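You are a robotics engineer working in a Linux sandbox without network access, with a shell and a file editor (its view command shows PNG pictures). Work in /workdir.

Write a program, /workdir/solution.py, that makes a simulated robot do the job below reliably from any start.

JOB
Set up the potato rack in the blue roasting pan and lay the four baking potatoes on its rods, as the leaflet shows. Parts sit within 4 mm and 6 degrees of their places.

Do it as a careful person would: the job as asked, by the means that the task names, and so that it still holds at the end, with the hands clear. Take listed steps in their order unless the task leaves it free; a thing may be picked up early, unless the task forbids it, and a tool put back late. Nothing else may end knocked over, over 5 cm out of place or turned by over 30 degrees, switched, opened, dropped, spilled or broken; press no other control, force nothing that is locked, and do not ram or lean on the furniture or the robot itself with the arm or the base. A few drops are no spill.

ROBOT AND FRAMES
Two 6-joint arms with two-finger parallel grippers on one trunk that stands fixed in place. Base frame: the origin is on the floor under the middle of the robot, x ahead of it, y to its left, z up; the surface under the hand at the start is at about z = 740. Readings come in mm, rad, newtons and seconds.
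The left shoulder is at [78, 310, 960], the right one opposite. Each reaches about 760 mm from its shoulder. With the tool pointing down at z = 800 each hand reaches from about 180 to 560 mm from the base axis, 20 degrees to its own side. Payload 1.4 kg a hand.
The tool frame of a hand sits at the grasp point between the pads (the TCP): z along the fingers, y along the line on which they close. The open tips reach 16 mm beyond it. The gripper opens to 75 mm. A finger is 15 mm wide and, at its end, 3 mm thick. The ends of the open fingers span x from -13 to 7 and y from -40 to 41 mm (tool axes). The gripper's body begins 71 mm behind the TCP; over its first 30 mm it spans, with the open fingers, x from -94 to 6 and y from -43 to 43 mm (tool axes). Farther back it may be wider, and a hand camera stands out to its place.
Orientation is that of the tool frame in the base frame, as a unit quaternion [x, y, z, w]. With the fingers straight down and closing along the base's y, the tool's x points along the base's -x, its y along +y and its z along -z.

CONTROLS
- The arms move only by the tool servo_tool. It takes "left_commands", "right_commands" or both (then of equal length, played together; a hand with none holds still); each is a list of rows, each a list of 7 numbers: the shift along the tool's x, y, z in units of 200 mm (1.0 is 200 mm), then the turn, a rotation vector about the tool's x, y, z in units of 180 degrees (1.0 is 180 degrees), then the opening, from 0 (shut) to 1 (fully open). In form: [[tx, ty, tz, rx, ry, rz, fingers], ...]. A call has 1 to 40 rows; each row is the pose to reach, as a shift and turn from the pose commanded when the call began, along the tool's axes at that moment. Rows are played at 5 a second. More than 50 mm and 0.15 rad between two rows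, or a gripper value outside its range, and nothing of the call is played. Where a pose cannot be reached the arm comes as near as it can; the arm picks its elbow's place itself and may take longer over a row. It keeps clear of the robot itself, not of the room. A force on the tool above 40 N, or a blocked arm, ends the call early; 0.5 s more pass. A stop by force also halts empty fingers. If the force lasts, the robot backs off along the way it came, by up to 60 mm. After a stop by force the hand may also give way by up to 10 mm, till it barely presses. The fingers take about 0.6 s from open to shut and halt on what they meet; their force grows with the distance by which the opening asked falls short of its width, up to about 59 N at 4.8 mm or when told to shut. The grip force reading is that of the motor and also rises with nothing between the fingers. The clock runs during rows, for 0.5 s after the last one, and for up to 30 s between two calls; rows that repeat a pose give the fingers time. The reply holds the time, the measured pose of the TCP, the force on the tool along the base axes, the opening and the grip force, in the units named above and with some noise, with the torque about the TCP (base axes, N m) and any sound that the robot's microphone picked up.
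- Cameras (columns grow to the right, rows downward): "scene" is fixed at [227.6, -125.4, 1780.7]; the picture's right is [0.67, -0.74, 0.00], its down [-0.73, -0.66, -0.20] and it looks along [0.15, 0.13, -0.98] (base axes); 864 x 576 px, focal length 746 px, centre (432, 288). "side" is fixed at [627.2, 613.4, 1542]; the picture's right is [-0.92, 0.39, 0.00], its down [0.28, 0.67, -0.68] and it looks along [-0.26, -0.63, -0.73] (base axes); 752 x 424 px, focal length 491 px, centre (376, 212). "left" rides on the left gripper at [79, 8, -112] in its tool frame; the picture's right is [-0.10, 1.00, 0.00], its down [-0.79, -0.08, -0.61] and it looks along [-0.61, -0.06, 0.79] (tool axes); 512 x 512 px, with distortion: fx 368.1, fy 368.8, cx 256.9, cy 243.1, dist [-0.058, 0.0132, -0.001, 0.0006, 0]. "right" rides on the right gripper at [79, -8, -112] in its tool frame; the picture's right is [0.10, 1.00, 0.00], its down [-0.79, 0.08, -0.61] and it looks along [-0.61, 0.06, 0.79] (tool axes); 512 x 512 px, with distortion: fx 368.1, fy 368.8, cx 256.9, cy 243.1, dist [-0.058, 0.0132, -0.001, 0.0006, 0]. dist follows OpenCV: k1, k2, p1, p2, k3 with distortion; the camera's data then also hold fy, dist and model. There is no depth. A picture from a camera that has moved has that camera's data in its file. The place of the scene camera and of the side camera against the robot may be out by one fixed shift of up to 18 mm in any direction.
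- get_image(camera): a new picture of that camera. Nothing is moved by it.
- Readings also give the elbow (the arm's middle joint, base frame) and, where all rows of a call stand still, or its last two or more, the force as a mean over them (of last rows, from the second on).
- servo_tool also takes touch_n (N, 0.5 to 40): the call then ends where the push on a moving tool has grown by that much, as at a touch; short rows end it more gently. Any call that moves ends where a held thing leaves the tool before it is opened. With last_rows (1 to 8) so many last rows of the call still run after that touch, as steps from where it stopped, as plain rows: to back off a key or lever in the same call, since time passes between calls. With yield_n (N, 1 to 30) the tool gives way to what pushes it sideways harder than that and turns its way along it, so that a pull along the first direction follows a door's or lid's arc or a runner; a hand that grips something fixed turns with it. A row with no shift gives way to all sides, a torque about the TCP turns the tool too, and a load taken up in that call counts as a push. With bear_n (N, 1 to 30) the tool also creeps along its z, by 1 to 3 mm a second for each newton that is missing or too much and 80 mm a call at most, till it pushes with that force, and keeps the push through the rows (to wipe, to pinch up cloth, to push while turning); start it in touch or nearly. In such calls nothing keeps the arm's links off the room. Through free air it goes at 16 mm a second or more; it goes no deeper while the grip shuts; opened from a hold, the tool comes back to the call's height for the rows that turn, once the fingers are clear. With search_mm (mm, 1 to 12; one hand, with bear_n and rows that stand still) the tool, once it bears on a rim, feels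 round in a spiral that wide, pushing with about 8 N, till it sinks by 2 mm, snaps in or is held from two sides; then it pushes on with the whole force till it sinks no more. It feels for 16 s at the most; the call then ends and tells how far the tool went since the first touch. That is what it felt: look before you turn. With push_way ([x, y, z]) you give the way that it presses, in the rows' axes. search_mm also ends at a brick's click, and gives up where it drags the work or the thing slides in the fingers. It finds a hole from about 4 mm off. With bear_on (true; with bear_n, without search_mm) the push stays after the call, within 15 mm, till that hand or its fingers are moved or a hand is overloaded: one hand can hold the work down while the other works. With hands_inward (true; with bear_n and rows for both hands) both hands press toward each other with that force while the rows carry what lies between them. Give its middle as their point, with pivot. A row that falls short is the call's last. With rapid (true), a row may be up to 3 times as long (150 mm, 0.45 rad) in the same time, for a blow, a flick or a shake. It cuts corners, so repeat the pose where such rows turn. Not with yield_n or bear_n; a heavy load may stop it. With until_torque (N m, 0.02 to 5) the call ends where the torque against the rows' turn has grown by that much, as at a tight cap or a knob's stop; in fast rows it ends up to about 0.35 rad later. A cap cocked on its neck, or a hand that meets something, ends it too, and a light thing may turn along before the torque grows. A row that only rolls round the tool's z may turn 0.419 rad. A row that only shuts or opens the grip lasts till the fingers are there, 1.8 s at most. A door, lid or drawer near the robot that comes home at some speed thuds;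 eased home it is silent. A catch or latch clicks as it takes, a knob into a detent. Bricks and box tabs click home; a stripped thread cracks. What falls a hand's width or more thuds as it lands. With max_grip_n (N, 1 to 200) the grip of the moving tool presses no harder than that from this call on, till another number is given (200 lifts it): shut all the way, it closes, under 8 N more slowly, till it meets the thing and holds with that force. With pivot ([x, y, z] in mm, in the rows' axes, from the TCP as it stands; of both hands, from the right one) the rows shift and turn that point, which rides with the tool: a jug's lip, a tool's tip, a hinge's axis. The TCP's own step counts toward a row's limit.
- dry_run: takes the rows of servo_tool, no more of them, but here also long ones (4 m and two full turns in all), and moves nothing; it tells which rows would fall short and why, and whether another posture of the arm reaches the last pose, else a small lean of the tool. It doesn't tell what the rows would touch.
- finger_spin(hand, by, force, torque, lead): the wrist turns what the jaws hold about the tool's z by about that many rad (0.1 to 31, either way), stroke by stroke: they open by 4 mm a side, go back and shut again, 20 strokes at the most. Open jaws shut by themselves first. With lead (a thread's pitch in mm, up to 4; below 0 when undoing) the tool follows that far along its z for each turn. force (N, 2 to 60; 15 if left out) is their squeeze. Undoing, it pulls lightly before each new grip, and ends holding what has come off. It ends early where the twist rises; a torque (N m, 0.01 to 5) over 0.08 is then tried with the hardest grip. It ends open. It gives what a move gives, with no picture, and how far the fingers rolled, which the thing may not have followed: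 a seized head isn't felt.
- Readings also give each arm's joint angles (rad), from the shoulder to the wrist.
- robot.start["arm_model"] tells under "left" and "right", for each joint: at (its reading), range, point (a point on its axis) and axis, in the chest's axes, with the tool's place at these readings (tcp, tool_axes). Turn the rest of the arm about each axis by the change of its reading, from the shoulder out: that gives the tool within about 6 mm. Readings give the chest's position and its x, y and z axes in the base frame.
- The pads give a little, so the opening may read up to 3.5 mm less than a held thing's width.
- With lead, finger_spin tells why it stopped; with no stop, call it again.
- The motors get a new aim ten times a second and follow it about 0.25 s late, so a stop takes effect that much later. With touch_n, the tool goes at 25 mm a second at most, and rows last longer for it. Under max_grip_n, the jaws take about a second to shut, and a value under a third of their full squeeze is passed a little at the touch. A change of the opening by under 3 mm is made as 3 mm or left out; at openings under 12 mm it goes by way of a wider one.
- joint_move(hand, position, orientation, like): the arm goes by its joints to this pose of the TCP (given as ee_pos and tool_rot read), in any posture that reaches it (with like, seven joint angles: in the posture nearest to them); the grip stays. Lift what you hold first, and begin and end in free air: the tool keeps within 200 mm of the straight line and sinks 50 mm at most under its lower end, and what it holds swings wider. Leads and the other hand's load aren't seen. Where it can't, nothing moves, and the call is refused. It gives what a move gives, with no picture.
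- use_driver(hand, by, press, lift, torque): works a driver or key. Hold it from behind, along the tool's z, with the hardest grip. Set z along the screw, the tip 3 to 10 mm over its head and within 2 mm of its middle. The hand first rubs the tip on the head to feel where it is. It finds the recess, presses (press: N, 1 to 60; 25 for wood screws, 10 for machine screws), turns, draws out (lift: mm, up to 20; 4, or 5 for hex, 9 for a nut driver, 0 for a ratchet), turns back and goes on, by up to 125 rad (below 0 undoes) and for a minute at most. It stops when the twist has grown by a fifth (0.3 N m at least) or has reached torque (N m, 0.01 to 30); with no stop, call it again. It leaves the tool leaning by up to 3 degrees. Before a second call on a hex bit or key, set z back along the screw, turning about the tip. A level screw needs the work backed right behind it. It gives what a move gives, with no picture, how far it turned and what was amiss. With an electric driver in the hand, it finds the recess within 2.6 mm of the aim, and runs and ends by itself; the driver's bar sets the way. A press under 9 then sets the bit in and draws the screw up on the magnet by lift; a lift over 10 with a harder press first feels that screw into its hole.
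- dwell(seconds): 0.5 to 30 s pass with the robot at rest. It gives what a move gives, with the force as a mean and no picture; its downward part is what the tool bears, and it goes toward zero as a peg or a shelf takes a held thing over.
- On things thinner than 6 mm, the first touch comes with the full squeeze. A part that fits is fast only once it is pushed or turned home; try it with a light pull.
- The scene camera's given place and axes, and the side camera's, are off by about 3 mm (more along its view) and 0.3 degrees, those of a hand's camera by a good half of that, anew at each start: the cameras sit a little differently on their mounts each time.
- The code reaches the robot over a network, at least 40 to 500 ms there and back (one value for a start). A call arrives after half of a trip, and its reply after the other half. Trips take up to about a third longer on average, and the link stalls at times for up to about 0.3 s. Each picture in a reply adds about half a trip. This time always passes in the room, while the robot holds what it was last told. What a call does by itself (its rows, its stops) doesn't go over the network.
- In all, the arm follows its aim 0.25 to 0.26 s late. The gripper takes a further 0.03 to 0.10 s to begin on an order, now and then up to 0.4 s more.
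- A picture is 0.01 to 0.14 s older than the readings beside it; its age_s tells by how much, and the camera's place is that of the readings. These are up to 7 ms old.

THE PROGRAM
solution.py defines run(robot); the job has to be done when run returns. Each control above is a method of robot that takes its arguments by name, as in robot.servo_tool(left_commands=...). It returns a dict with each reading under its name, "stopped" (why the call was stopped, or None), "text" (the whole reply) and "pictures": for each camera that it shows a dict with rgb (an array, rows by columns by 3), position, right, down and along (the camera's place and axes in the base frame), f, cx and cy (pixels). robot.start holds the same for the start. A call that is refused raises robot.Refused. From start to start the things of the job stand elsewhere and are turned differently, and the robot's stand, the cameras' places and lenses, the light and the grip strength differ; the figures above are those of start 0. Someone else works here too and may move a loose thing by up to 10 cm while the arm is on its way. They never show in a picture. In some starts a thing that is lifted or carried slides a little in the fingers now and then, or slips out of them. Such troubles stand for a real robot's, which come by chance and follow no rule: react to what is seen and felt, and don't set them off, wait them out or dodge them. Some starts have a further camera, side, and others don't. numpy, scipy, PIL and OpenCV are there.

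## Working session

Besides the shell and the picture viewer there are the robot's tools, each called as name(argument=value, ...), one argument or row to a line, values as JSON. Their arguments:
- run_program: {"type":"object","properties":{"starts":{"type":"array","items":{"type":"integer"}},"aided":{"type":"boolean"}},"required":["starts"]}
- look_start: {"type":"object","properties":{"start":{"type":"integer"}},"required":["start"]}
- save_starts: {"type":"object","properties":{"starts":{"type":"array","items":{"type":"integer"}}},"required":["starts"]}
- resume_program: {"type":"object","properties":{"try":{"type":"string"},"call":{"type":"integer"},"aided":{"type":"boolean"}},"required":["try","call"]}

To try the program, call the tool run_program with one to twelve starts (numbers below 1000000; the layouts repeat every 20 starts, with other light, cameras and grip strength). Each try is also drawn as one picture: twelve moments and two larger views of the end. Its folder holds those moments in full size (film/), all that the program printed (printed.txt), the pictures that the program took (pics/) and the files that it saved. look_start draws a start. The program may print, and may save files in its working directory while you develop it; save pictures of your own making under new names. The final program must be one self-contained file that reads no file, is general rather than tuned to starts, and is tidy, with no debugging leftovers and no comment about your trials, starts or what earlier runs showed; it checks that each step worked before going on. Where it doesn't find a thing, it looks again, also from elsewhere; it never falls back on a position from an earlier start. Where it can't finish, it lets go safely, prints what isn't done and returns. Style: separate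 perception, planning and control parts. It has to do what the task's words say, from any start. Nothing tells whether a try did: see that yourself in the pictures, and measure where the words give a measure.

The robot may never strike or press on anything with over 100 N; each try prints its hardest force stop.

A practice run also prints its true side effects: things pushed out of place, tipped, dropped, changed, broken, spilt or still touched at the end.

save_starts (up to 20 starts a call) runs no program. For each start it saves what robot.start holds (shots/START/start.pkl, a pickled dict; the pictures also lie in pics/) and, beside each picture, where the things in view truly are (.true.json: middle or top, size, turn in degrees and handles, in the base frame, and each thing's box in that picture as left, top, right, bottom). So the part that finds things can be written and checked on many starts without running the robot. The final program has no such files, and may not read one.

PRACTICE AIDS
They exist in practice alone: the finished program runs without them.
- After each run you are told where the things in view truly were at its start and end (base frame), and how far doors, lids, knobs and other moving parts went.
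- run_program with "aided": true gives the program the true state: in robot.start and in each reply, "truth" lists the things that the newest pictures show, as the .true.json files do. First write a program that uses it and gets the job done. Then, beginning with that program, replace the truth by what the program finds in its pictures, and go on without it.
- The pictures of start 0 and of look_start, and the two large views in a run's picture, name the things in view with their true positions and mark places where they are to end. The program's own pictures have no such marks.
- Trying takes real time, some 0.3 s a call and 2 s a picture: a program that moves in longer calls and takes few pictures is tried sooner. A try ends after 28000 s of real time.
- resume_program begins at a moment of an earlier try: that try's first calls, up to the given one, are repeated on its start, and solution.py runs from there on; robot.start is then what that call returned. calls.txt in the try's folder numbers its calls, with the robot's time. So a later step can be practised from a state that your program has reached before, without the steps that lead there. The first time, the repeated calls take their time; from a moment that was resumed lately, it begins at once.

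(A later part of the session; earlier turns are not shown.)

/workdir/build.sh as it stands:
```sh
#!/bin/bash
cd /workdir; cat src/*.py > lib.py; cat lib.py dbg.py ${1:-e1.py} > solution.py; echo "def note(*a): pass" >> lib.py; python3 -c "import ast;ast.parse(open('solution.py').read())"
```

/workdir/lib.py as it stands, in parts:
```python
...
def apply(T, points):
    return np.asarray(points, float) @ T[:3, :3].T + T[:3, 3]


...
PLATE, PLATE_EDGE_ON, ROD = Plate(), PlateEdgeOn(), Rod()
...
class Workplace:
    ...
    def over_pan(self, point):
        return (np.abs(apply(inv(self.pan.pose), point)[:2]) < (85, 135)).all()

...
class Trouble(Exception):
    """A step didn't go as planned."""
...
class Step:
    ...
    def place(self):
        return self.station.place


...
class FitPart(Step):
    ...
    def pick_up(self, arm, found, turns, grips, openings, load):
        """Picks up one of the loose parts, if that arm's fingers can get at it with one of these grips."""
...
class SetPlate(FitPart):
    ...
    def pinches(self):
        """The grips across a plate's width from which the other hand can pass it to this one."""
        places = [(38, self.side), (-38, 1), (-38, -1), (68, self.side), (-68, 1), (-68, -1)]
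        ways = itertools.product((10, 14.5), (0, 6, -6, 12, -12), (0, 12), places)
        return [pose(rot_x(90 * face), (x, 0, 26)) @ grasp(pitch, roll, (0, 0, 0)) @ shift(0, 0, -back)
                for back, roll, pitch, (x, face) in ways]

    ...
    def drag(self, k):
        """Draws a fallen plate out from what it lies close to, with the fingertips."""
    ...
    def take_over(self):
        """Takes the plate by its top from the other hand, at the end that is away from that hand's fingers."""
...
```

```bash
cd /workdir && sed -n 120,345p src/60_job.py
```

```text
class SetPlate(FitPart):
    """Stands a plate in the pan's slots on the side of the arm.

    A plate that has fallen over is pinched across its width by the other hand, and passed on.
    """

    PART, OPENING, NEAR_ENOUGH = PLATE, 30, 12
    GRIP = (-38, 0, 36)
    LOAD = Load("plate", 2.6, 6.5, 200, 0.45, box_balls((-80, 0, 0), (80, 0, 52), 3))
    ACROSS = LOAD._replace(thinnest=45, thickest=53.5)
    NEAR_CORNER, FAR_CORNER = shift(-76, 0, 0), shift(76, 0, 0)

    def __init__(self, station, hand):
        super().__init__(station, "the %s plate" % hand, hand, SIDE[hand], plate_seat(SIDE[hand]))
        self.side = SIDE[hand]

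    def run(self):
        super().run()
        self.arm.fingers(0)

    def grips(self, *poses):
        """The grips on a plate's top with which the arm comes to its seat, and to these poses, with ease."""
        poses += (self.place.pan.pose @ self.seat,)
        pitches = [pitch for pitch in (20, 23, 26, 30)
                   if all(self.arm.plan.strain(lifted(T @ grasp(pitch, 0, self.GRIP), 45)) == 0 for T in poses)]
        return [shift(0, 0, up) @ grasp(pitch, 0, self.GRIP) for up in (0, 8, 14) for pitch in pitches + [34]]

    def pinches(self):
        """The grips across a plate's width from which the other hand can pass it to this one."""
        places = [(38, self.side), (-38, 1), (-38, -1), (68, self.side), (-68, 1), (-68, -1)]
        ways = itertools.product((10, 14.5), (0, 6, -6, 12, -12), (0, 12), places)
        return [pose(rot_x(90 * face), (x, 0, 26)) @ grasp(pitch, roll, (0, 0, 0)) @ shift(0, 0, -back)
                for back, roll, pitch, (x, face) in ways]

    def fetch(self, found):
        arm, place, ends = self.arm, self.place, (rot_z(0), rot_z(180))
        slot = place.holder.pose @ flat_pose(-24 * self.side, 0, 6, -90 * self.side)
        fallen = [k for k in found if abs(place.loose[k][2, 2]) < 0.45]
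        for k in fallen:
            place.loose[k] = at_rest(place.solids(), place.loose[k])
            note('at rest',tw(inv(place.pan.pose)@place.loose[k]@shift(*PLATE.middle)),np.arccos(place.loose[k][2,2])/DEG)
        urgent = [k for k in fallen if not place.stored[PLATE] or place.over_pan(apply(place.loose[k], PLATE.middle))]
        if arm.other.held is not None or self.pick_up(arm.other, urgent, ends, self.pinches(), (66, 58, 50), self.ACROSS):
            self.take_over()
        elif urgent:
            self.drag(urgent[0])
            raise Trouble("the plate lay where the fingers couldn't get round it")
        elif not self.pick_up(arm, found, ends, self.grips(), [self.OPENING], self.LOAD):
            self.take_stored(self.grips(slot)[0], 55, spread(2, 1, 2, 1, 1, 0.7))
        arm.origin = slot @ shift(0, 12, 12)
        held = self.find_in_hand(arm.look())
        if held is not None:
            arm.hold(held)

    def drag(self, k):
        """Draws a fallen plate out from what it lies close to, with the fingertips."""
        place, T = self.place, self.place.loose[k]
        middle = apply(T, PLATE.middle)
        way = plan_drag(place.solids(), T, middle - place.pan.pose[:3, 3])
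        arm = self.station.nearest_arm(middle)
        touch = facing(level(T @ shift(*PLATE.middle)), (0.5, -SIDE[arm.hand], 0))
        tool = min((touch @ grasp(pitch, 0, (0, 0, 0)) @ shift(0, 0, -13) for pitch in (10, 20, 30)),
                   key=lambda tool: arm.plan.strain(lifted(tool, 40)))
        arm.fingers(0)
        arm.travel(lifted(tool, 40))
        arm.line(tool, 5, False)
        start, place.loose[k] = arm.tool[:3, 3], shift(*way) @ T
        for lead in range(0, 31, 6):
            if (arm.tool[:3, 3] - start) @ unit(way) < norm(way) - 3:
                arm.line(shift(*way + lead * unit(way)) @ tool, 4, False)
        note('dragged',way,arm.tool[:3,3]-start,arm.reply[arm.hand+'_contact_force'])

    def take_over(self):
        """Takes the plate by its top from the other hand, at the end that is away from that hand's fingers."""
        arm, giver, grip = self.arm, self.arm.other, self.grips()[0]
        given = giver.held @ pose(rot_z(0 if inv(giver.held)[0, 3] > 0 else 180))
        arm.fingers(44)
        T = plan_meeting(giver.plan, arm.plan, given, grip)
        if T is None:
            raise Trouble("the hands have no place to pass the plate")
        giver.travel(T @ inv(given))
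        T = giver.tool @ given
        arm.travel(T @ grip @ shift(0, 0, -60))
        fit = fit_shape([PLATE], [giver.look(), arm.look().with_hand()], T, spread(3, 3, 3, 10, 4, 4), (16, 10, 6, 4, 3, 2))
        note('meeting',len(VIEWS),T[:3,3],giver.angles/DEG,arm.angles/DEG,fit.count,round(fit.share,2),tw(inv(T)@fit.pose))
        T = fit.pose if fit.good(100, 0.55) else T
        arm.line(T @ grip @ shift(0, 0, -35))
        arm.line(T @ grip)
        arm.settle(inv(grip), T, spread(2, 1.5, 2, 2, 2, 2))
        arm.take(inv(grip), self.LOAD)
        giver.let_go(66)
        giver.line(giver.tool @ shift(0, 0, -50))
        self.station.park(giver)

    def find_in_hand(self, view):
        """The plate's pose in the tool's frame, or None if it isn't seen near where it was."""
        arm, calibration = self.arm, self.station.calibration
        view, tool = view.with_hand(), calibration.tool(view)
        view.pose = calibration.camera(view)
        for (distance, turn), aside in itertools.product(((10, 10), (28, 18)), (0, 1.5, -1.5, 3, -3)):
            T = PLATE_EDGE_ON.search(view, tool @ arm.held @ shift(0, aside, 0), self.GRIP, distance, turn)
            fit = fit_shape([PLATE_EDGE_ON], [view], T, spread(1, 0.7, 1, 0.3, 1, 0.3), (3, 2, 2))
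            if fit.good(100, 0.6):
                note('plate in hand',view.index,fit.count,round(fit.share,2),tw(inv(tool@arm.held@shift(*self.GRIP))@fit.pose@shift(*self.GRIP)))
                return inv(tool) @ fit.pose
        return None

    def see_slots(self):
        view = self.arm.look()
        self.arm.hold(self.find_in_hand(view))
        pan = self.place.see_pan(view.without(apply(self.arm.tool @ self.arm.held, PLATE_EDGE_ON.vertices)))
        if pan is None:
            raise Trouble("the pan isn't where it was")
        return pan

    def put(self):
        """Lowers the plate's near corner into its slot, then the far one."""
        arm, tolerance = self.arm, spread(1.2, 0.35, 4, 1.2, 0.7, 0.2)
        arm.travel(lifted(self.place.pan.pose @ self.seat @ inv(arm.held), 60))
        pan = self.see_slots()
        for aside, yaw in ((0, 0), (0, 0), (0, 0.45), (0, -0.45), (0.8, 0), (-0.8, 0), (0, 0.9), (0, -0.9)):
            entry = self.seat @ shift(2, aside, POST_TOP - PAN_FLOOR) @ self.NEAR_CORNER
            entry = entry @ pose(rot_z(yaw) @ rot_y(-4.5))
            arm.line(arm.above(arm.held @ self.NEAR_CORNER, pan @ entry, 10))
            for _ in range(6):
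                pan = self.see_slots()
                if arm.settle(arm.held @ self.NEAR_CORNER, pan @ entry, tolerance, 10):
                    break
            note('aligned',_,tw(inv(pan@self.seat)@arm.tool@arm.held@shift(0,0,26)),rel_true('notched',arm))
            self.place.pan.touched()
            if self.sink(pan):
                break
            arm.line(lifted(arm.tool, 25), 6, False)
        else:
            raise Trouble("the plate doesn't go into its slots")
        arm.line(pan @ self.seat @ shift(0, 0, -2) @ inv(arm.held), 4, False)
        note('seated',tw(inv(pan@self.seat)@arm.tool@arm.held),arm.reply[arm.hand+'_contact_force'])
        self.seated()
        arm.let_go(22)
        arm.rise(45)

    def sink(self, pan):
        """Sinks the plate till both corners are between their posts; False if it comes to rest on them."""
        def height():
            plate = inv(pan) @ self.arm.tool @ self.arm.held
            return max((plate @ corner)[2, 3] for corner in (self.NEAR_CORNER, self.FAR_CORNER))

        for press in (0, 2, 5, 9):
            came = self.arm.sink(self.arm.held @ self.FAR_CORNER, min(height() - POST_TOP + 7, 16), press)
            if height() < POST_TOP - 4:
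                self.arm.hold(self.find_in_hand(self.arm.look()))
            note('  sunk',round(came,1),round(height(),1))
            if height() < POST_TOP - 3.5:
                return True
            if press and came < 1.5:
                break
        return False

    def check(self):
        for yaw in (60, 35, 85):
            middle = apply(self.place.pan.pose @ self.seat, (0, 0, 30))
            view = self.station.look_at(self.arm, middle, -yaw * self.side, 10, 230, 18)
            pan = self.place.see_pan(view)
            plate = None if pan is None else self.place.see_plate(view, pan, self.side)
            note('left',plate is not None and tw(inv(pan@self.seat)@plate),rel_true('notched',self.arm))
            if plate is not None and np.abs(to_twist(inv(pan @ self.seat) @ plate) / spread(3, 3, 3, 4, 2, 2)).max() < 1:
                return True
        return False


class LayRod(FitPart):
    """Lays a rod in a pair of notches."""

    PART, OPENING, NEAR_ENOUGH = ROD, 24, 7
    LOAD = Load("rod", 4.5, 10, 200, 0.4, box_balls((-122, 0, -6), (122, 0, 6), 6))
    GRIPS = [grasp(30, 0, (x, 0, z)) for z in (4.3, 8, 11.5) for x in (-49, -42, -60)]

    def __init__(self, station, number, x):
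        super().__init__(station, "rod %d" % number, "right", x, rod_seat(x))
        self.x = x

    def fetch(self, found):
        turns = [rot_z(yaw) @ rot_x(roll) for roll in (0, 12, -12, 25, -25) for yaw in (0, 180)]
        if not self.pick_up(self.arm, found, turns, self.GRIPS, [22], self.LOAD):
            self.take_stored(self.GRIPS[0], 50, spread(2, 1, 1.5, 2, 1, 1))
        self.track(self.arm.look())

    def track(self, view):
        """Finds how the rod sits in the fingers, and returns the view with the rod blanked out."""
        arm, calibration = self.arm, self.station.calibration
        tool, view.pose = calibration.tool(view), calibration.camera(view)
        fit = fit_held_rod(view, tool @ arm.held)
        note('rod in hand',view.index,fit.count,round(fit.share,2),tw(inv(tool@arm.held@shift(-49,0,0))@fit.pose@shift(-49,0,0)))
        arm.hold(inv(tool) @ fit.pose if fit.good(25, 0.55) else None)
        head, shaft = RodHead(-1).vertices, corners((-116, -4, -4), (122, 4, 4))
        return view.without(apply(tool @ arm.held, head)).without(apply(tool @ arm.held, shaft))

    def stand_off(self):
        """Looks at the pan from above and behind the notches, and returns the pan's pose."""
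        arm, place = self.arm, self.place
        raised = arm.plan.leaning(lifted(place.pan.pose @ self.seat @ shift(-70, 0, 0), 75), arm.held)
        arm.travel(raised @ inv(arm.held))
        view = self.track(arm.look())
        pan = place.see_pan(view)
        note('pan seen',view.index,pan is not None and tw(inv(self.place.pan.pose)@pan))
        if pan is None and place.see_plate(view, place.pan.pose, SIDE[arm.hand]) is None:
            raise Trouble("the pan isn't where it was")
        return place.pan.pose if pan is None else pan

    def see_notches(self):
        """The pose of a rod that lies in the notches, going by the plate under the camera."""
        view, side, pan = self.track(self.arm.look()), SIDE[self.arm.hand], self.place.pan.pose
        plate = self.place.see_plate(view, pan, side)
        if plate is None:
            raise Trouble("the plate isn't where it was")
        near, expected, far = (apply(T, (self.x, 0, ROD_SEAT - PAN_FLOOR))
                               for T in (plate, pan @ plate_seat(side), pan @ plate_seat(-side)))
        note('plate seen',view.index,near-expected)
        way = unit((far + (near - expected) / 2 - near) * [1, 1, 0])
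        return flat_pose(*(near + 110 * way), np.arctan2(way[1], way[0]) / DEG)

    def put(self):
        """Sinks the rod along the shoulder's arc: centred lengthwise where its heads pass the plates'
        tops, and sideways where its shaft enters the notches."""
        arm, tolerance, lead = self.arm, spread(1, 1.0, 3, 3, 0.5, 0.4), np.zeros(2)
```

```bash
cd /workdir && cat src/40_plan.py src/45_world.py
```

```text
# ======================================================================================
# PLANNING
# ======================================================================================

def grasp(pitch, roll, point):
    """The tool's pose in a thing's frame: closing across it, with the camera on its -x side."""
    return pose(rot_x(roll) @ rot_y(-pitch) @ DOWN, point)


def lifted(T, height):
    return shift(0, 0, height) @ T


def aim_camera(mount, target, yaw, pitch, distance, row_angle):
    """The tool's pose that puts a target so far from the camera, and so many degrees up the picture."""
    R = rot_z(yaw) @ rot_y(-pitch) @ DOWN
    sight = apply(mount, distance * np.array([0, -np.sin(row_angle * DEG), np.cos(row_angle * DEG)]))
    return pose(R, np.asarray(target, float) - R @ sight)


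def hand_balls(opening):
    """The hand as balls in the tool's frame: x, y, z and radius."""
    balls = [(85, 0, -122, 24), (45, 0, -130, 22), (-44, 0, -135, 42), (-44, 0, -185, 42)]
    for side in (1, -1):
        y = opening / 2
        balls += [(2, side * (y + 1.5), 13, 4), (-2, side * (y + 3), 0, 7), (-6, side * (y + 6), -18, 11),
                  (-12, side * (y + 10), -42, 17), (-36, side * (y + 10), -55, 15),
                  (-12, side * max(28, y + 12), -82, 20), (-74, side * max(28, y + 12), -88, 20)]
    return np.array(balls, float)


def box_balls(low, high, radius):
    """A long thing as a row of balls along its x."""
    xs = np.linspace(low[0] + radius, high[0] - radius, int((high[0] - low[0]) / 14) + 1)
    zs = np.unique([low[2] + radius, high[2] - radius])
    return np.array([(x, 0, z, radius) for x in xs for z in zs], float)


def moved_balls(T, balls):
    return np.c_[apply(T, balls[:, :3]), balls[:, 3]]


def gap_between(balls, others):
    return (norm(balls[:, None, :3] - others[:, :3], axis=2) - balls[:, 3:] - others[:, 3]).min(initial=np.inf)


class Room:
    """What the arms have to keep clear of: the table and a set of named boxes."""

    def __init__(self):
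        self.boxes, self.table = {}, TABLE_Z

    def put(self, name, T, low, high, rounding=0.0):
        self.boxes[name] = (inv(T), (np.asarray(low) + high) / 2, (np.asarray(high) - low) / 2 - rounding, rounding)

    def put_part(self, name, part, T):
        self.put(name, T, part.vertices.min(0), part.vertices.max(0))

    def clearance(self, balls, ignore=()):
        least = (balls[:, 2] - balls[:, 3]).min() - self.table
        for name, (to_box, middle, half, rounding) in self.boxes.items():
            if name not in ignore and name[0] not in ignore:
                beyond = np.abs(apply(to_box, balls[:, :3]) - middle) - half
                gaps = norm(np.maximum(beyond, 0), axis=1) + np.minimum(beyond.max(1), 0) - balls[:, 3]
                least = min(least, gaps.min() - rounding)
        return least


class Planner:
    """Postures and paths for one arm, in its true joint angles."""

    SEED = np.array([0.0, 0.8, 1.2, 0.6, 1.57, 0.0])

    def __init__(self, hand, calibration, room):
        self.hand, self.calibration, self.room = hand, calibration, room
        self.chain = calibration.chains[hand]
        self.load = np.zeros((0, 4))
        self.opening = 75.0
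        self.other_arm = np.zeros((0, 4))

    def angles(self, T, margin=0.07, seed=None):
        """The angles for a pose, or None unless it is well within reach."""
        if seed is None:
            seed = self.SEED + [np.arctan2(310 - T[1, 3] * SIDE[self.hand], T[0, 3] - 78), 0, 0, 0, 0, 0]
        q = self.chain.inverse(T, seed)
        if q is None:
            return None
        readings = q - self.calibration.offsets(self.hand)
        room = min((readings - self.chain.range[:, 0]).min(), (self.chain.range[:, 1] - readings).min())
        return q if room > margin and readings[2] > 0.38 + margin else None

    def balls(self, q, loaded=True):
        """The arm, the hand and what it holds, as balls in the base frame."""
        T, joints, _ = self.chain.frames(q)
        forearm = [np.r_[joints[2] + (joints[3] - joints[2]) * t, 42] for t in (0, 0.33, 0.67, 1)]
        return np.vstack([moved_balls(T, np.vstack([hand_balls(self.opening)] + [self.load] * loaded)), forearm])

    def clearance(self, q):
        balls = self.balls(q)
        least = self.room.clearance(balls)
        trunk = np.hypot(np.maximum(balls[:, 0] - 130, 0), np.maximum(np.abs(balls[:, 1]) - 150, 0))
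        return min(least, (trunk - balls[:, 3]).min(), gap_between(balls, self.other_arm) - 20)

    def cheapest(self, choices, gap):
        """Of some (cost, pose) in rising order, the best pose that has that much room and little strain."""
        best = (np.inf, None)
        for cost, T in choices:
            if cost >= best[0]:
                break
            q = self.angles(T)
            if q is not None and cost + 4 * self.strain(T) < best[0] and self.clearance(q) >= gap:
                best = (cost + 4 * self.strain(T), T)
        return best[1]

    def strain(self, T):
        """0 for a pose that the arm takes with its elbow well bent, 1 at full stretch, infinite beyond that."""
        q = self.angles(T, 0.04)
        return np.inf if q is None else max(0.0, (58 - q[2] / DEG) / 32)

    def leaning(self, seat, held, price=0.025):
        """A seat, rolled toward the robot as far as that saves more strain than `price` for each degree."""
        seats = {lean: seat @ pose(rot_x(SIDE[self.hand] * lean)) for lean in range(0, 40, 2)}
        return seats[min(seats, key=lambda lean: self.strain(seats[lean] @ inv(held)) + price * lean)]

    def raised(self, q, frame, height):
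        """The angles at which the shoulder alone has raised a frame on the tool."""
        rate = frame[2, :3] @ self.chain.jacobian(q, frame)[:3, 1]
        return q + [0, height / rate, 0, 0, 0, 0]

    def between(self, a, b, step):
        """Angles on the way from a to b, about `step` mm apart at the tool."""
        A, B = self.chain.forward(a), self.chain.forward(b)
        length = max(norm(B[:3, 3] - A[:3, 3]), 300 * norm(rotvec(inv(A) @ B)), 300 * np.abs(b - a).max())
        count = max(1, int(np.ceil(length / step)))
        return [a + (b - a) * k / count for k in range(1, count + 1)]

    def straight(self, q, T, step):
        """Angles that take the tool along a straight line; None if that leaves the arm's reach."""
        A, path = self.chain.forward(q), []
        way = to_twist(inv(A) @ T)
        count = max(1, int(np.ceil(max(norm(way[:3]), 300 * norm(way[3:])) / step)))
        for k in range(1, count + 1):
            q = self.angles(A @ from_twist(way * k / count), 0.01, q)
            if q is None:
                return None
            path.append(q)
        return path

    def route(self, q, T, gap=15.0):
        """Waypoints to a pose that keep clear of everything; None if there are none."""
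        goal = self.angles(T, 0.02)
        if goal is None:
            return None
        A, ends = self.chain.forward(q), (self.clearance(q), self.clearance(goal))
        detours = [(0, 0), (25, 0), (50, 0), (40, 50), (85, 0), (80, 60), (130, 40), (110, 130)]
        leave = [self._detour(A, q, *d) for d in detours]
        enter = [self._detour(T, goal, *d) for d in detours]
        pairs = sorted(itertools.product(range(len(detours)), repeat=2), key=lambda p: (max(p), sum(p)))
        for gain, (i, j) in itertools.product((2, 0.5), pairs):
            if leave[i] is None or enter[j] is None:
                continue
            waypoints = [q] + [leave[i]] * (i > 0) + [enter[j]] * (j > 0) + [goal]
            path = [p for a, b in zip(waypoints, waypoints[1:]) for p in self.between(a, b, 15)]
            if all(self.clearance(p) >= min(gap, ends[0] - 2 + gain * k, ends[1] - 2 + gain * (len(path) - 1 - k))
                   for k, p in enumerate(path)):
                return waypoints[1:]
        return None

    def _detour(self, T, q, up, back):
        inward = unit([78 - T[0, 3], 310 * SIDE[self.hand] - T[1, 3], 0])
        angles = self.angles(shift(*(back * inward + [0, 0, up])) @ T, 0.03, q)
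        return self.raised(q, T, up) if angles is None and not back else angles


def at_rest(room, T):
    """The pose near T in which a plate that has fallen over bears on what lies under it."""
    best = (np.inf, T)
    for roll, yaw in itertools.product(range(-12, 13, 2), (0, 1, -1, 2.5, -2.5)):
        turned = T @ pose(rot_x(roll) @ rot_z(yaw), PLATE.middle) @ shift(*-PLATE.middle)
        height = -12.0
        for _ in range(8):
            height -= min(room.clearance(moved_balls(lifted(turned, height), PLATE.balls)), 0)
        best = min(best, (height + 0.1 * abs(roll) + 0.3 * abs(yaw), lifted(turned, height)), key=lambda pair: pair[0])
    return best[1]


def plan_drag(room, T, away):
    """The shift across a fallen plate that leaves room on both its sides; if it is hemmed in, a shove `away`."""
    def free(way):
        return next((t for t in range(2, 44, 2) if room.clearance(moved_balls(shift(*t * way) @ lifted(T, 2), PLATE.balls)) < 0), 44)

    across = unit(T[:3, 2] * [1, 1, 0]) * np.sign(T[:3, 2] * [1, 1, 0] @ away)
    ahead, behind = free(across), free(-across)
    distance = 38 - behind if ahead + behind < 34 else (ahead - behind) / 2
    return across * (distance if abs(distance) > 5 else 12)


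def plan_grip(planner, room, poses, grips, openings):
    """Of a loose part's poses and the grips on it, the first pair that is in reach and leaves the fingers
    room at all these openings; or None."""
    balls = np.vstack([hand_balls(opening) for opening in openings])
    for strain, grip, T in itertools.product((0.3, 0.8), grips, poses):
        tool = T @ grip
        if (tool[2, 2] < -0.6 and room.clearance(moved_balls(tool, balls)) > -1.2
                and planner.strain(tool) < strain and planner.strain(tool @ shift(0, 0, -50)) < 1):
            return T, grip
    return None


def plan_meeting(giver, taker, held, grip):
    """A plate's pose in the air at which the hand that holds it can pass it to the other; or None."""
    best = (np.inf, None)
    turns = itertools.product(range(0, 360, 20), range(-90, 91, 20), (0, -25, 25))
    for (yaw, roll, pitch), x in itertools.product(turns, (400, 470)):
        T = pose(rot_z(yaw) @ rot_x(roll) @ rot_y(pitch), (x, 0, TABLE_Z + 190)) @ shift(*-PLATE.middle)
        given = giver.angles(T @ inv(held), 0.15)
        taken = None if given is None else taker.angles(T @ grip, 0.15)
        if taken is None or taker.angles(T @ grip @ shift(0, 0, -50)) is None:
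            continue
        cost = norm(np.array([given, taken])[:, 2:] - [1.6, 0.3, 1.57, 0])
        if cost < best[0] and gap_between(giver.balls(given, loaded=False), taker.balls(taken)) > 12:
            best = (cost, T)
    return best[1]


def potato_grip(pitch, roll):
    return grasp(pitch, roll, (0, 0, 0)) @ shift(0, 0, -9)


POTATO_APPROACH = shift(-15, 0, -55)
Move = collections.namedtuple("Move", "cost hand potato place pitch grip roll")


def plan_potato(planner, potato, place, seat, most_roll, most_strain, failures):
    """The best way for one arm to take a potato and lay it on a seat; None if there is none.

    The potato may be left rolled by `most_roll`. Ways that have failed cost more.
    """
    def roomy(T, gap):
        return (planner.room.clearance(moved_balls(T, hand_balls(53)), [("potato", potato)]) > 2.3
                and planner.room.clearance(moved_balls(T, hand_balls(68)), [("potato", potato)]) > gap)

    body = moved_balls(seat, box_balls((-44, 0, -24), (44, 0, 24), 24))
    if planner.room.clearance(body, [("potato", potato), "rod", "plate", "pan"]) < 0:
        return None
    ways = []
    for pitch, lean in itertools.product((18, 25, 32, 38, 44, 50), range(-15, 22, 3)):
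        roll = SIDE[planner.hand] * lean
        strain = planner.strain(seat @ potato_grip(pitch, roll))
        if strain < most_strain and roomy(seat @ potato_grip(pitch, roll), 1):
            cost = 2 * strain + (lean / 22) ** 2 + ((pitch - 27) / 22) ** 2 + failures[planner.hand, place, pitch]
            ways += [(cost + bool(left) * (1 + abs(left) / 20), pitch, roll, left)
                     for left in range(-most_roll, most_roll + 1, 3)]
    shoulder = np.array([78, 310 * SIDE[planner.hand], 0])
    lying = upright(potato.pose, (potato.pose[:3, 3] - shoulder) * [1, 1, 0])
    for cost, pitch, roll, left in sorted(ways):
        T = lying @ potato_grip(pitch, roll - left)
        if (abs(roll - left) < 23 and roomy(T, 3) and planner.strain(T) < most_strain + 0.15
                and planner.strain(T @ POTATO_APPROACH) < 1):
            return Move(cost, planner.hand, potato, place, pitch, inv(potato.pose) @ T, left)
    return None


def plate_seat(side):
    return shift(0, 110 * side, PAN_FLOOR)


def rod_seat(x):
    return flat_pose(x, 0, ROD_SEAT, 90)


def potato_seat(place):
    return flat_pose(*place, POTATO_SEAT, 90)


STORES = {PLATE: [flat_pose(x, 0, 6, 90) for x in HOLDER_SLOTS], ROD: [shift(0, y, 22) for y in REST_PLACES]}


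class Workplace:
    """What is known of the things on the table.

    A part of the rack is `stored` (its pose on the holder or the rest), `loose` (its pose where it
    was seen last), in a hand, or `fitted` (the key to its seat in the pan).
    """

    def __init__(self, calibration, room, found):
        self.calibration, self.room = calibration, room
        self.pan = Landmark("pan", PAN_OUTLINE, PAN, calibration, found["pan"])
        self.holder = Landmark("holder", HOLDER[0], HOLDER, calibration, found["holder"])
        self.rest = Landmark("rest", REST[0], REST, calibration, found["rest"])
        self.potatoes = [Potato(T) for T in found["potatoes"]]
        self.plates, self.rods, self.loose, self.in_hand, self.last_plate = [], [], [], None, None
        self.fitted, self.store = {PLATE: self.plates, ROD: self.rods}, {PLATE: self.holder, ROD: self.rest}
        self.stored = {part: list(poses) for part, poses in STORES.items()}
        room.put(("leaflet",), shift(self.pan.pose[0, 3] + 100, self.pan.pose[1, 3], TABLE_Z) @ pose(rot_y(30)),
                 (0, -240, 0), (100, 240, 320))
        room.put(("others",), shift(0, self.rest.pose[1, 3] - 130, TABLE_Z), (330, -400, 0), (800, 0, 120))
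        self.refresh()

    def rack(self):
        """The parts that are in the pan, as boxes by name."""
        boxes = {("plate", side): ((-81, 110 * side - 4, 0), (81, 110 * side + 4, 56)) for side in self.plates}
        boxes.update({("rod", x): ((x - 4, -122, ROD_SEAT - 4), (x + 4, 122, ROD_SEAT + 4)) for x in self.rods})
        return boxes

    @property
    def due(self):
        """The kind of part that is being fitted."""
        return PLATE if len(self.plates) < 2 else ROD

    def vacant(self):
        """The poses in its store at which no part of the kind that is due should be left."""
        return [self.store[self.due].pose @ T for T in STORES[self.due][len(self.stored[self.due]):]]

    def may_be_loose(self, T):
        """Whether a part at this pose would bear on something, and be none of those stored or fitted."""
        part = self.due
        seats = map(plate_seat if part is PLATE else rod_seat, self.fitted[part])
        others = [self.store[part].pose @ S for S in self.stored[part]] + [self.pan.pose @ S for S in seats]
        return all(part.apart(T, S) > 10 for S in others) and self.solids().clearance(moved_balls(T, part.balls)) < 8

    def over_pan(self, point):
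        return (np.abs(apply(inv(self.pan.pose), point)[:2]) < (85, 135)).all()

    def lose(self, T):
        """Notes that what was in a hand has come down somewhere below this pose."""
        if self.in_hand is None:
            self.loose.append(lifted(T, TABLE_Z + 25 - apply(T, self.due.middle)[2]))
        else:
            self.potatoes, self.in_hand = self.others(self.in_hand), None
        self.refresh()

    @property
    def laid(self):
        return {potato.place: potato for potato in self.potatoes if potato.place}

    def refresh(self):
        """Tells the room where things are now."""
        room, pan = self.room, self.pan.pose
        room.table = self.calibration.table
        room.boxes = {name: box for name, box in room.boxes.items() if name[0] in ("leaflet", "others")}
        room.put(("pan",), pan, (-85, -135, 0), (85, 135, 28))
        room.put(("holder",), self.holder.pose, (-38, -88, 0), (38, 88, 58 if self.stored[PLATE] else 18))
        room.put(("rest",), self.rest.pose, (-122, -66, 0), (122, 66, 30))
        for name, (low, high) in self.rack().items():
            room.put(name, pan, low, high, 4 if name[0] == "rod" else 0)
        for k, T in enumerate(self.loose):
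            room.put_part(("loose", k), self.due, T)
        for potato in self.potatoes:
            if potato is not self.in_hand:
                room.put(("potato", potato), potato.pose, (-44, -27, -21), (44, 27, 21), 17)

    def solids(self):
        """A finer room for the fingers, in which the pan is hollow and the stores bear only what is stored."""
        room = Room()
        room.table = self.room.table
        room.boxes = {name: box for name, box in self.room.boxes.items()
                      if name[0] not in ("pan", "holder", "rest", "loose")}
        for landmark, boxes in ((self.pan, PAN_BOXES), (self.holder, HOLDER[0].boxes), (self.rest, REST[0].boxes)):
            for k, box in enumerate(boxes):
                room.put((landmark, k), landmark.pose, *box)
        for part, poses in self.stored.items():
            for k, T in enumerate(poses):
                room.put_part((part, k), part, self.store[part].pose @ T)
        return room

    def beside_rack(self, view):
        for box in self.rack().values():
            view = view.without(apply(self.pan.pose, corners(*box)), 1)
        return view

    def others(self, potato):
        return [other for other in self.potatoes if other is not potato]

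    def beside_potatoes(self, view):
        for potato in self.laid.values():
            view = view.without(potato.vertices, 8)
        return view

    def plate_top(self, side):
        return PlateTop().covered(((x - 7, -125 - 110 * side, 37), (x + 7, 125 - 110 * side, 51)) for x in self.rods)

    def see_pan(self, view):
        return self.pan.sight(self.beside_potatoes(view), self.rack().values())

    def see_plate(self, view, pan, side):
        """The pose of a plate that stands in the pan, or None if it isn't seen there."""
        seat, shapes, doubt = pan @ plate_seat(side), [self.plate_top(side)], spread(2.5, 2, 1.2, 1.5, 0.3, 0.5)
        starts = [seat @ shift(x, 0, 0) for x in (0, -3, 3, -6, 6)]
        starts += [self.last_plate @ shift(x, 0, 0) for x in (0, -1.5, 1.5) if self.last_plate is not None]
        fit = max((fit_shape(shapes, [view], seat, doubt, (12, 8, 5, 3, 2), T) for T in starts
                   if norm(T[:3, 3] - seat[:3, 3]) < 10), key=lambda fit: fit.count)
        if not fit.good(50, 0.65):
            return None
        self.last_plate = fit.pose
        return fit.pose

    def see_rod(self, view, pan, x):
        """Whether a rod is seen to lie in its notches at both ends."""
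        shapes = [Placed(self.plate_top(side), plate_seat(side)) for side in self.plates]
        plates = max((fit_shape(shapes, [view], pan, spread(4, 3, 2, 0.4, 0.4, 0.8), (10, 6, 4, 3, 2), pan @ shift(*way, 0))
                      for way in ((0, 0), (5, 0), (-5, 0), (0, 5), (0, -5))), key=lambda fit: fit.count)
        seat = plates.pose @ rod_seat(x)
        rod = fit_shape([RodShaft(-1)], [view], seat, spread(0.1, 3, 3, 0.01, 2, 2), (14, 8, 5, 5))
        ends = apply(inv(seat) @ rod.pose, [(-110, 0, 0), (110, 0, 0)])
        note('rod check',view.index,plates.count,round(plates.share,2),rod.count,round(rod.share,2),ends[:,1:].ravel())
        return plates.good(80, 0.6) and rod.good(12, 0.6) and norm(ends[:, 1:], axis=1).max() < 3.5

    def see_rack(self, view, T, doubt):
        """The pose of the finished rack, going by its rods and plates; None if it isn't seen near T."""
        shapes = ([Placed(RodShaft(1), rod_seat(x)) for x in self.rods]
                  + [Placed(self.plate_top(side), plate_seat(side)) for side in self.plates])
        view = self.beside_potatoes(view)
        starts = [T @ shift(0, k * doubt[1], 0) for k in ((0, 1.3, -1.3) if doubt[1] > 1 else (0,))]
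        fit = max((fit_shape(shapes, [view], T, doubt, (22, 14, 8, 5, 3, 2), start) for start in starts),
                  key=lambda fit: fit.count)
        note('rack seen',view.index,fit.count,round(fit.share,2),tw(inv(T)@fit.pose))
        return fit.pose if fit.good(12, 0.35) else None
```

```bash
cd /workdir && cat src/50_arm.py; cat dbg.py e1.py e5.py
```

```text
# ======================================================================================
# CONTROL
# ======================================================================================

class Trouble(Exception):
    """A step didn't go as planned."""


Load = collections.namedtuple("Load", "name thinnest thickest force weight balls")


class Arm:
    """Drives one arm by its joints, allowing for their friction and play."""

    LAG = np.array([0.22, 0.95, 0.45, 0.42, 0.35, 0.35]) * DEG
    GIVE = np.array([0, 0.65, 2.1, 4.4, 4.4, 0]) * DEG / 1000
    SCATTER = np.array([0.08, 0.2, 0.25, 0.22, 0.14, 0.14]) * DEG

    def __init__(self, robot, hand, calibration, room):
        self.robot, self.hand, self.calibration = robot, hand, calibration
        self.chain, self.plan = calibration.chains[hand], Planner(hand, calibration, room)
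        self.other = self.load = self.held = self.taken = self.origin = None
        self.trust = 0
        self.slack, self.droop, self.push = np.zeros(6), np.zeros(6), np.zeros(6)
        self.reply = robot.start
        self.readings = self._read(robot.start)
        self.aim = self.readings.copy()
        self.grip = 1.0
        self.mounts = [inv(self.chain.forward(self.readings)) @ View(hand, robot.start["pictures"][hand]).given]

    # ---- what the arm knows of itself

    @property
    def angles(self):
        return self.calibration.angles(self.hand, self.readings, self.slack)

    @property
    def tool(self):
        return self.chain.forward(self.angles)

    @property
    def opening(self):
        return self.reply[self.hand + "_gripper_width"]

    @property
    def mount(self):
        first = self.mounts[0]
        return first @ from_twist(np.median([to_twist(inv(first) @ m) for m in self.mounts], axis=0))

    def _read(self, reply):
        """The joint readings, made finer by the reading of the tool's place."""
        q = np.array(reply[self.hand + "_joint angles"])[Chain.JOINTS]
        place = self.chain.forward(q)[:3, 3]
        J = self.chain.jacobian(q, shift(*place))[:3]
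        miss = np.array(reply[self.hand + "_ee_pos"]) - place
        return q + J.T @ np.linalg.solve(J @ J.T + 250 ** 2 * np.eye(3), miss)

    def _moved_to(self, readings):
        play = np.maximum(self.calibration.play(self.hand), 0.03 * DEG)
        self.slack = np.clip(self.slack + (readings - self.readings) / play, -1, 1)
        self.readings = readings

    def look(self):
        view = View(self.hand, self.robot.get_image(camera=self.hand)["pictures"][self.hand])
        if len(self.mounts) < 25:
            self.mounts.append(inv(self.chain.forward(self.readings)) @ view.given)
        readings = self.chain.inverse(view.given @ inv(self.mount), self.readings)
        if readings is not None:
            self._moved_to(readings)
        view.ride(self.readings, self.slack, self.mount, self.opening)
        view.pose = self.calibration.camera(view)
        return view

    def hold(self, held):
        """Notes the pose of the load in the tool's frame; None says that it wasn't found there."""
        if held is not None:
            self.held, self.plan.load = held, moved_balls(held, self.load.balls)
        if held is None or norm(to_twist(held @ inv(self.taken)) / spread(12, 12, 12, 25, 20, 20)) > 1:
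            self.trust = 0
            raise Trouble("the %s has slid in the fingers" % self.load.name)

    def take(self, held, load):
        """Shuts the fingers on a load that is expected at this pose in the tool's frame."""
        self.fingers(0, load.force)
        if not load.thinnest < self.opening < load.thickest:
            raise Trouble("the fingers didn't get hold of the %s" % load.name)
        self.load, self.taken, self.origin, self.trust = load, held, self.tool @ held, 2
        self.hold(held)

    def let_go(self, opening):
        self.load, self.held, self.plan.load = None, None, np.zeros((0, 4))
        self.fingers(opening)

    def put_back(self):
        """Lowers the load to where it was taken, or till it rests on something, and lets go. Returns its pose."""
        T = min((self.origin @ inv(held) for held in (self.held, self.taken)),
                key=lambda T: self.plan.strain(lifted(T, 50)) > 1)
        self.travel(lifted(T, 50))
        for height in range(40, -4, -4):
            self.line(lifted(T, height), 4, False)
            if self.tool[2, 3] > T[2, 3] + height + 6:
                break
        self.let_go(min(self.opening + 14, 75))
        return self.origin

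    @property
    def has_lost_load(self):
        return self.load is not None and self.opening < self.load.thinnest

    def pause(self):
        """Waits till all is at rest, and frees the fingers of what they aren't known to hold.

        If the load has left them, returns the pose at which it should be.
        """
        self.reply = self.robot.dwell(seconds=1.5)
        self._moved_to(self._read(self.reply))
        if self.has_lost_load:
            lost = self.tool @ self.held
            self.let_go(0)
            return lost
        if self.load is None and self.opening > self.plan.opening + 2.5:
            self.fingers(min(self.opening + 14, 75))
        return None

    def sag(self):
        """By how much the aims have to lead the joints for the weight of the arm and its load."""
        weight = 0.0 if self.load is None else self.load.weight
        return self.droop + weight * self.GIVE * self.chain.jacobian(self.readings, shift(*self.tool[:3, 3]))[2]

    # ---- moves

    def _play(self, aims, **options):
        """Sends joint aims as rows, in as many calls as that takes."""
        for k in range(0, len(aims), 40):
            origin, part = inv(self.chain.forward(self.aim)), aims[k:k + 40]
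            twists = [to_twist(origin @ self.chain.forward(aim)) for aim in part]
            rows = [[*(t[:3] / 200).tolist(), *(t[3:] / np.pi).tolist(), float(self.grip)] for t in twists]
            self.reply = self.robot.servo_tool(**{self.hand + "_commands": rows}, **options)
            self.aim = part[-1]
            if self.reply["stopped"] or "as far as the arm can" in self.reply["text"]:
                self._moved_to(self._read(self.reply))
                self.aim = self.readings.copy()
                raise Trouble("the move ended early: %s" % (self.reply["stopped"] or "out of reach"))
            if self.has_lost_load:
                raise Trouble("the %s has left the fingers" % self.load.name)

    def follow(self, path, learn=True):
        """Goes through a list of true joint angles, each aim leading its joint by the joint's lag."""
        offsets, play = self.calibration.offsets(self.hand), self.calibration.play(self.hand)
        at, way, turned_at, aims, sag = self.angles, np.zeros(6), self.readings, [], self.sag()
        for q in path:
            moves = np.abs(q - at) > 0.04 * DEG
            turned_at = np.where(moves & (np.sign(q - at) * way < 0), at - offsets + play * way, turned_at)
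            way, at = np.where(moves, np.sign(q - at), way), np.where(moves, q, at)
            wanted = np.where(way != 0, at - offsets + play * way, self.readings)
            aims.append(wanted + sag + self.LAG * way + self.push * (self.push * way > 0))
        self._play(self._within_limits(aims) + [aims[-1]])
        self._moved_to(turned_at)
        self._moved_to(self._read(self.reply))
        if learn:
            went = (self.readings - turned_at) * way > 0.08 * DEG
            gain = np.interp(self.readings[2], [45 * DEG, 65 * DEG], [0.1, 0.35])
            self.droop += gain * went * (self.aim - self.readings - sag - self.LAG * way)
            self.push = (~went) * way * (np.abs(self.push) * (self.push * way > 0) + 0.12 * DEG)

    def _within_limits(self, aims):
        """The same aims, with more in between wherever two lie too far apart for one row."""
        rows = [self.aim]
        for aim in aims:
            way = to_twist(inv(self.chain.forward(rows[-1])) @ self.chain.forward(aim))
            count = int(max(norm(way[:3]) / 45, norm(way[3:]) / 0.135)) + 1
            rows += [rows[-1] + (aim - rows[-1]) * k / count for k in range(1, count + 1)]
        return rows[1:]

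    def travel(self, T, step=36.0):
        """Goes to a pose by a way that is clear of everything."""
        self.plan.other_arm = self.other.plan.balls(self.other.angles)
        waypoints = self.plan.route(self.angles, T)
        if waypoints is None:
            raise Trouble("no free way for the %s arm" % self.hand)
        path = [q for a, b in zip([self.angles] + waypoints, waypoints) for q in self.plan.between(a, b, step)]
        before = path[-2] if len(path) > 1 else self.angles
        self.follow(path[:-1] + [before + (path[-1] - before) * t for t in (0.6, 0.9, 1.0)])

    def line(self, T, step=12.0, learn=True):
        path = self.plan.straight(self.angles, T, step)
        if path is None:
            raise Trouble("the %s arm can't reach there" % self.hand)
        self.follow(path, learn)

    def rise(self, height):
        """Goes straight up or, where the arm is stretched too far for that, up by the shoulder's turn."""
        path = self.plan.straight(self.angles, lifted(self.tool, height), 12)
        self.follow(path or self.plan.between(self.angles, self.plan.raised(self.angles, self.tool, height), 12))

    def above(self, point, goal, height):
        """The tool's pose from which the shoulder's turn will sink a frame on the tool onto its goal."""
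        q = self.plan.angles(goal @ inv(point), 0.02, self.angles)
        if q is None:
            raise Trouble("the %s arm can't reach there" % self.hand)
        return self.chain.forward(self.plan.raised(q, goal, height))

    def miss(self, point, goal, tolerance, hover=None):
        """How far a frame on the tool is from its goal, in tolerances, and how each joint changes that.

        A frame that is to hover above the goal is judged where the shoulder's turn will sink it to.
        """
        frame = self.tool @ point
        error, J = to_twist(inv(frame) @ goal), self.chain.jacobian(self.angles, frame)
        if hover is not None:
            up = goal[:3, 2] @ frame[:3, :3]
            height, climb = -up @ error[:3], up @ J[:3]
            error, J = error + J[:, 1] * height / climb[1], J - np.outer(J[:, 1], climb) / climb[1]
            error[2], J[2] = hover - height, climb
        return error / tolerance, J / tolerance[:, None]

    def settle(self, point, goal, tolerance, hover=None):
        """Nudges the joints that do most good until a frame on the tool is near enough its goal.

        Returns whether it was near enough already.
        """
        for nudges in range(6):
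            error, J = self.miss(point, goal, tolerance, hover)
            if np.abs(error).max() < (1.0 if nudges else 1.25):
                return not nudges
            error, best = error - np.clip(error, -0.25, 0.25), (np.inf, None)
            for used in itertools.product((0, 1), repeat=6):
                A = J * used
                change = np.linalg.solve(A.T @ A + np.eye(6) / (3 * DEG) ** 2, A.T @ error)
                cost = norm(error - A @ change) ** 2 + norm(A * self.SCATTER) ** 2 + norm(change / (3 * DEG)) ** 2
                if any(used) and cost < best[0]:
                    best = (cost, change)
            self.follow([self.angles + best[1]])
        return False

    def sink(self, point, depth, press=0.0):
        """Lowers a frame on the tool by the shoulder alone, so that no other joint can jump.

        The shoulder's aim goes on by `press` mm. Returns how far the frame has come down.
        """
        frame, count = self.tool @ point, 3 + int((depth + press) / 4)
        depths = np.linspace(1 / count, 1, count) * (depth + press)
        self.follow([self.plan.raised(self.angles, frame, -depth) for depth in depths], learn=False)
        return frame[2, 3] - (self.tool @ point)[2, 3]

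    def fingers(self, opening, force=None):
        """Opens or shuts the fingers where the hand is. A gentle grip takes longer to shut."""
        self.grip, self.plan.opening = opening / 75, opening
        options = {"max_grip_n": force} if force else {}
        self._play([self.readings + self.sag()] * (7 if force and force < 100 else 2), **options)
        self._moved_to(self._read(self.reply))


# ---------------- dev only
import pickle,time
np.set_printoptions(precision=2,suppress=True,linewidth=200)
def tw(T):
    t=to_twist(T);return np.r_[t[:3],t[3:]/DEG]
VIEWS=[];MOVES=[];FOLLOWS=[];FITS=[];TRUTH={};TRUTHS=[]
_look=Arm.look
def look_(s):
    v=_look(s);v.index=len(VIEWS);v.truth=TRUTH.get('t');v.opening=s.opening;VIEWS.append(v)
    if len(VIEWS)>5: w=VIEWS[-6];w.image=w.light=w.free=None;w.rgb=cv2.imencode('.png',w.rgb)[1]
    return v
Arm.look=look_
_fit=fit_shape
def fit_shape(shapes,views,guess,doubt,reaches=(6,4,3,2),start=None):
    f=_fit(shapes,views,guess,doubt,reaches,start)
    if reaches[-1]<4:
        for v in views:
            U=[];M=[]
            for sh in shapes:
                n,p,m,_=sh.find(v,f.pose,3)
                if n: U.append(v.project(apply(f.pose,p)) if isinstance(sh,(Skin,Placed,Masked)) else sh.outline(v,f.pose)[1]);M.append(m)
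            if U: FITS.append((getattr(v,'index',-1),np.vstack(U),np.vstack(M)))
        LOG.append(fmt('   fit',[getattr(v,'index',-1) for v in views],type(shapes[0]).__name__,f.count,round(f.share,2),tw(inv(guess)@f.pose)))
    return f
class Spy:
    def __init__(s,r): s.r=r;s.start=r.start;s.Refused=r.Refused;s.n=0
    def __getattr__(s,k):
        def f(**kw):
            r=getattr(s.r,k)(**kw);s.n+=1
            if k=='servo_tool': MOVES.append((s.n,kw,{a:b for a,b in r.items() if a not in ('pictures','truth')}))
            if r.get('truth'):
                TRUTH['t']=r['truth'];TRUTHS.append((s.n,r['truth']))
            if r.get('stopped') or 'sound' in r['text'].lower(): say('  !!',s.n,r.get('stopped'),[l for l in r['text'].split('\n') if 'sound' in l.lower() or 'hear' in l.lower()])
            return r
        return f
LOG=[]
def fmt(*a): return ' '.join(str(x) for x in a)
def note(*a): LOG.append(fmt(*a))
def say(*a): note(*a);print(*a)
def rel_true(name,arm):
    p=true('pan');t=true(name)
    if not p or not t: return None
    P=flat_pose(*p[0][0][:2],740,p[0][1]+90);c,y,tilt=min(t,key=lambda x:norm(np.array(x[0])-arm.tool[:3,3]))
    return 'TRUE',apply(inv(P),c).round(1).tolist(),round((y-p[0][1]-90+45)%90-45),tilt
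def rel_near(name,at):
    p=true('pan');t=true(name)
    if not p or not t: return None
    P=flat_pose(*p[0][0][:2],740,p[0][1]+90);c,y,tilt=min(t,key=lambda x:norm(np.array(x[0])-at))
    return 'TRUE',apply(inv(P),c).round(1).tolist(),round(y-p[0][1]-90),tilt
def rel_place(place):
    p=true('pan');t=true('potato')
    if not p or not t: return None
    P=flat_pose(*p[0][0][:2],740,p[0][1]+90);c,y,tilt=min(t,key=lambda x:norm(apply(inv(P),x[0])[:2]-place))
    return 'TRUE',(apply(inv(P),c)-[*place,68]).round(1).tolist(),round((y-p[0][1]+90)%180-90),tilt
def dump(job=None):
    open('log.txt','w').write('\n'.join(LOG))
    out=[]
    for v in VIEWS:
        w=copy.copy(v);w.image=None;w.light=None;w.free=None;out.append(w.__dict__)
    pickle.dump((out,FITS),open('views.pkl','wb'));pickle.dump(TRUTHS,open('truths.pkl','wb'));pickle.dump((MOVES,FOLLOWS),open('moves.pkl','wb'))
def true(name):
    t=TRUTH.get('t',[]);t=t['things'] if isinstance(t,dict) else t
    return [(x['centre'],x['yaw'],x['tilt']) for x in t if name in x['name']]

_follow=Arm.follow
def follow_(s,path,*a,**k):
    r0=s.readings.copy();a0=s.angles.copy();aim0=s.aim.copy();d0=s.droop.copy()
    try: _follow(s,path,*a,**k)
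    finally: FOLLOWS.append(dict(hand=s.hand,n=len(path),r0=r0,a0=a0,aim0=aim0,goal=np.array(path[-1]),a1=s.angles.copy(),r1=s.readings.copy(),aim=s.aim.copy(),droop=d0))
Arm.follow=follow_

def final_report(job):
    job.overview()
    p=true('pan')
    if not p: return
    P=flat_pose(*p[0][0][:2],740,p[0][1]+90);out=[]
    say('FINAL',' '.join('%s,%s,%s/%d/%d'%(*np.round(r[1]).astype(int),r[2],r[3]) for r in map(rel_place,LayPotatoes.PLACES) if r))
import traceback
_run=run
def run(robot):
    try: final_report(_run(Spy(robot)))
    except Exception: say(traceback.format_exc())
    finally: dump()
import traceback
def slip(arm,rng,tilt,aside):
    T=arm.tool@arm.held
    if tilt or aside: arm.line(T@shift(0,aside,0)@pose(rot_x(tilt))@inv(arm.held),12,False)
    for g in ((arm.opening+8)/75,0): r=arm.robot.servo_tool(**{arm.hand+'_commands':[[0,0,0,0,0,0,g]]*4})
    arm.reply=r;say('INJECT drop',arm.hand,round(tilt),round(aside,1))
    raise Trouble('injected')
def run(robot):
    try:
        st=Station(Spy(robot));st.attempt(FindThings(st,'find'));rng=np.random.default_rng(int(abs(st.place.pan.pose[0,3])*100))
        steps=[SetPlate(st,'right'),SetPlate(st,'left'),LayRod(st,1,-21),LayRod(st,2,-55)]
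        k=int(rng.random()<0.4);todo={steps[k]:'lift',steps[2+rng.integers(2)]:rng.choice(['lift','side','over'])}
        lift=FitPart.lift;so=LayRod.stand_off
        def lift_(s,arm,j):
            lift(s,arm,j);m=todo.get(s)
            if m=='lift' and isinstance(s,SetPlate):
                del todo[s];way=rng.choice([-1,1]) if k==0 else 1
                sgn=way*np.sign((arm.tool@arm.held)[0,1]);slip(arm,rng,-sgn*rng.uniform(10,18),sgn*rng.uniform(5,9))
            if m=='lift': del todo[s];slip(arm,rng,0,rng.normal(0,6))
            if m=='side': del todo[s];arm.travel(shift(0,60,10)@arm.tool@pose(rot_z(rng.normal(0,15))));slip(arm,rng,0,0)
        def so_(s):
            r=so(s)
            if todo.get(s)=='over': del todo[s];slip(s.arm,rng,0,0)
            return r
        FitPart.lift=lift_;LayRod.stand_off=so_
        while steps and st.attempt(steps[0]): steps.pop(0)
        st.stand_down();say('left to do',len(steps))
    except Exception: say(traceback.format_exc())
    finally: dump()
```

```bash
cd /workdir && cat ed.py && python3 - <<'E'
exec(open('ed.py').read())
s=open(J).read()
a=s.index('    def drag(self, k):');b=s.index('    def take_over(self):')
s=s[:a]+s[b:]
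s=s.replace('''        urgent = [k for k in fallen if not place.stored[PLATE] or place.over_pan(apply(place.loose[k], PLATE.middle))]
        if arm.other.held is not None or self.pick_up(arm.other, urgent, ends, self.pinches(), (66, 58, 50), self.ACROSS):
            self.take_over()
        elif urgent:
            self.drag(urgent[0])
            raise Trouble("the plate lay where the fingers couldn't get round it")
''','''        if place.stored[PLATE] or len(found) > len(fallen):
            fallen = [k for k in fallen if place.over_pan(apply(place.loose[k], PLATE.middle))]
        if arm.other.held is not None or self.pick_up(arm.other, fallen, ends, self.pinches(), (66, 58, 50), self.ACROSS):
            self.take_over()
''')
open(J,'w').write(s)
s=open(P).read()
a=s.index('def plan_drag');b=s.index('def plan_grip')
open(P,'w').write(s[:a]+s[b:])
E
./build.sh && cp -r src src_033 && echo ok
```

```text
def sub(path,a,b,new):
    s=open(path).read();i=s.index(a);j=s.index(b,i) if b else len(s);open(path,'w').write(s[:i]+new+s[j:])
def rep(path,a,b):
    s=open(path).read();assert a in s,a;open(path,'w').write(s.replace(a,b))
G,V,T,C,S,P,W,A,J=('src/%s.py'%n for n in ('10_geometry','20_view','25_things','30_calib','35_scene','40_plan','45_world','50_arm','60_job'))
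ok
```

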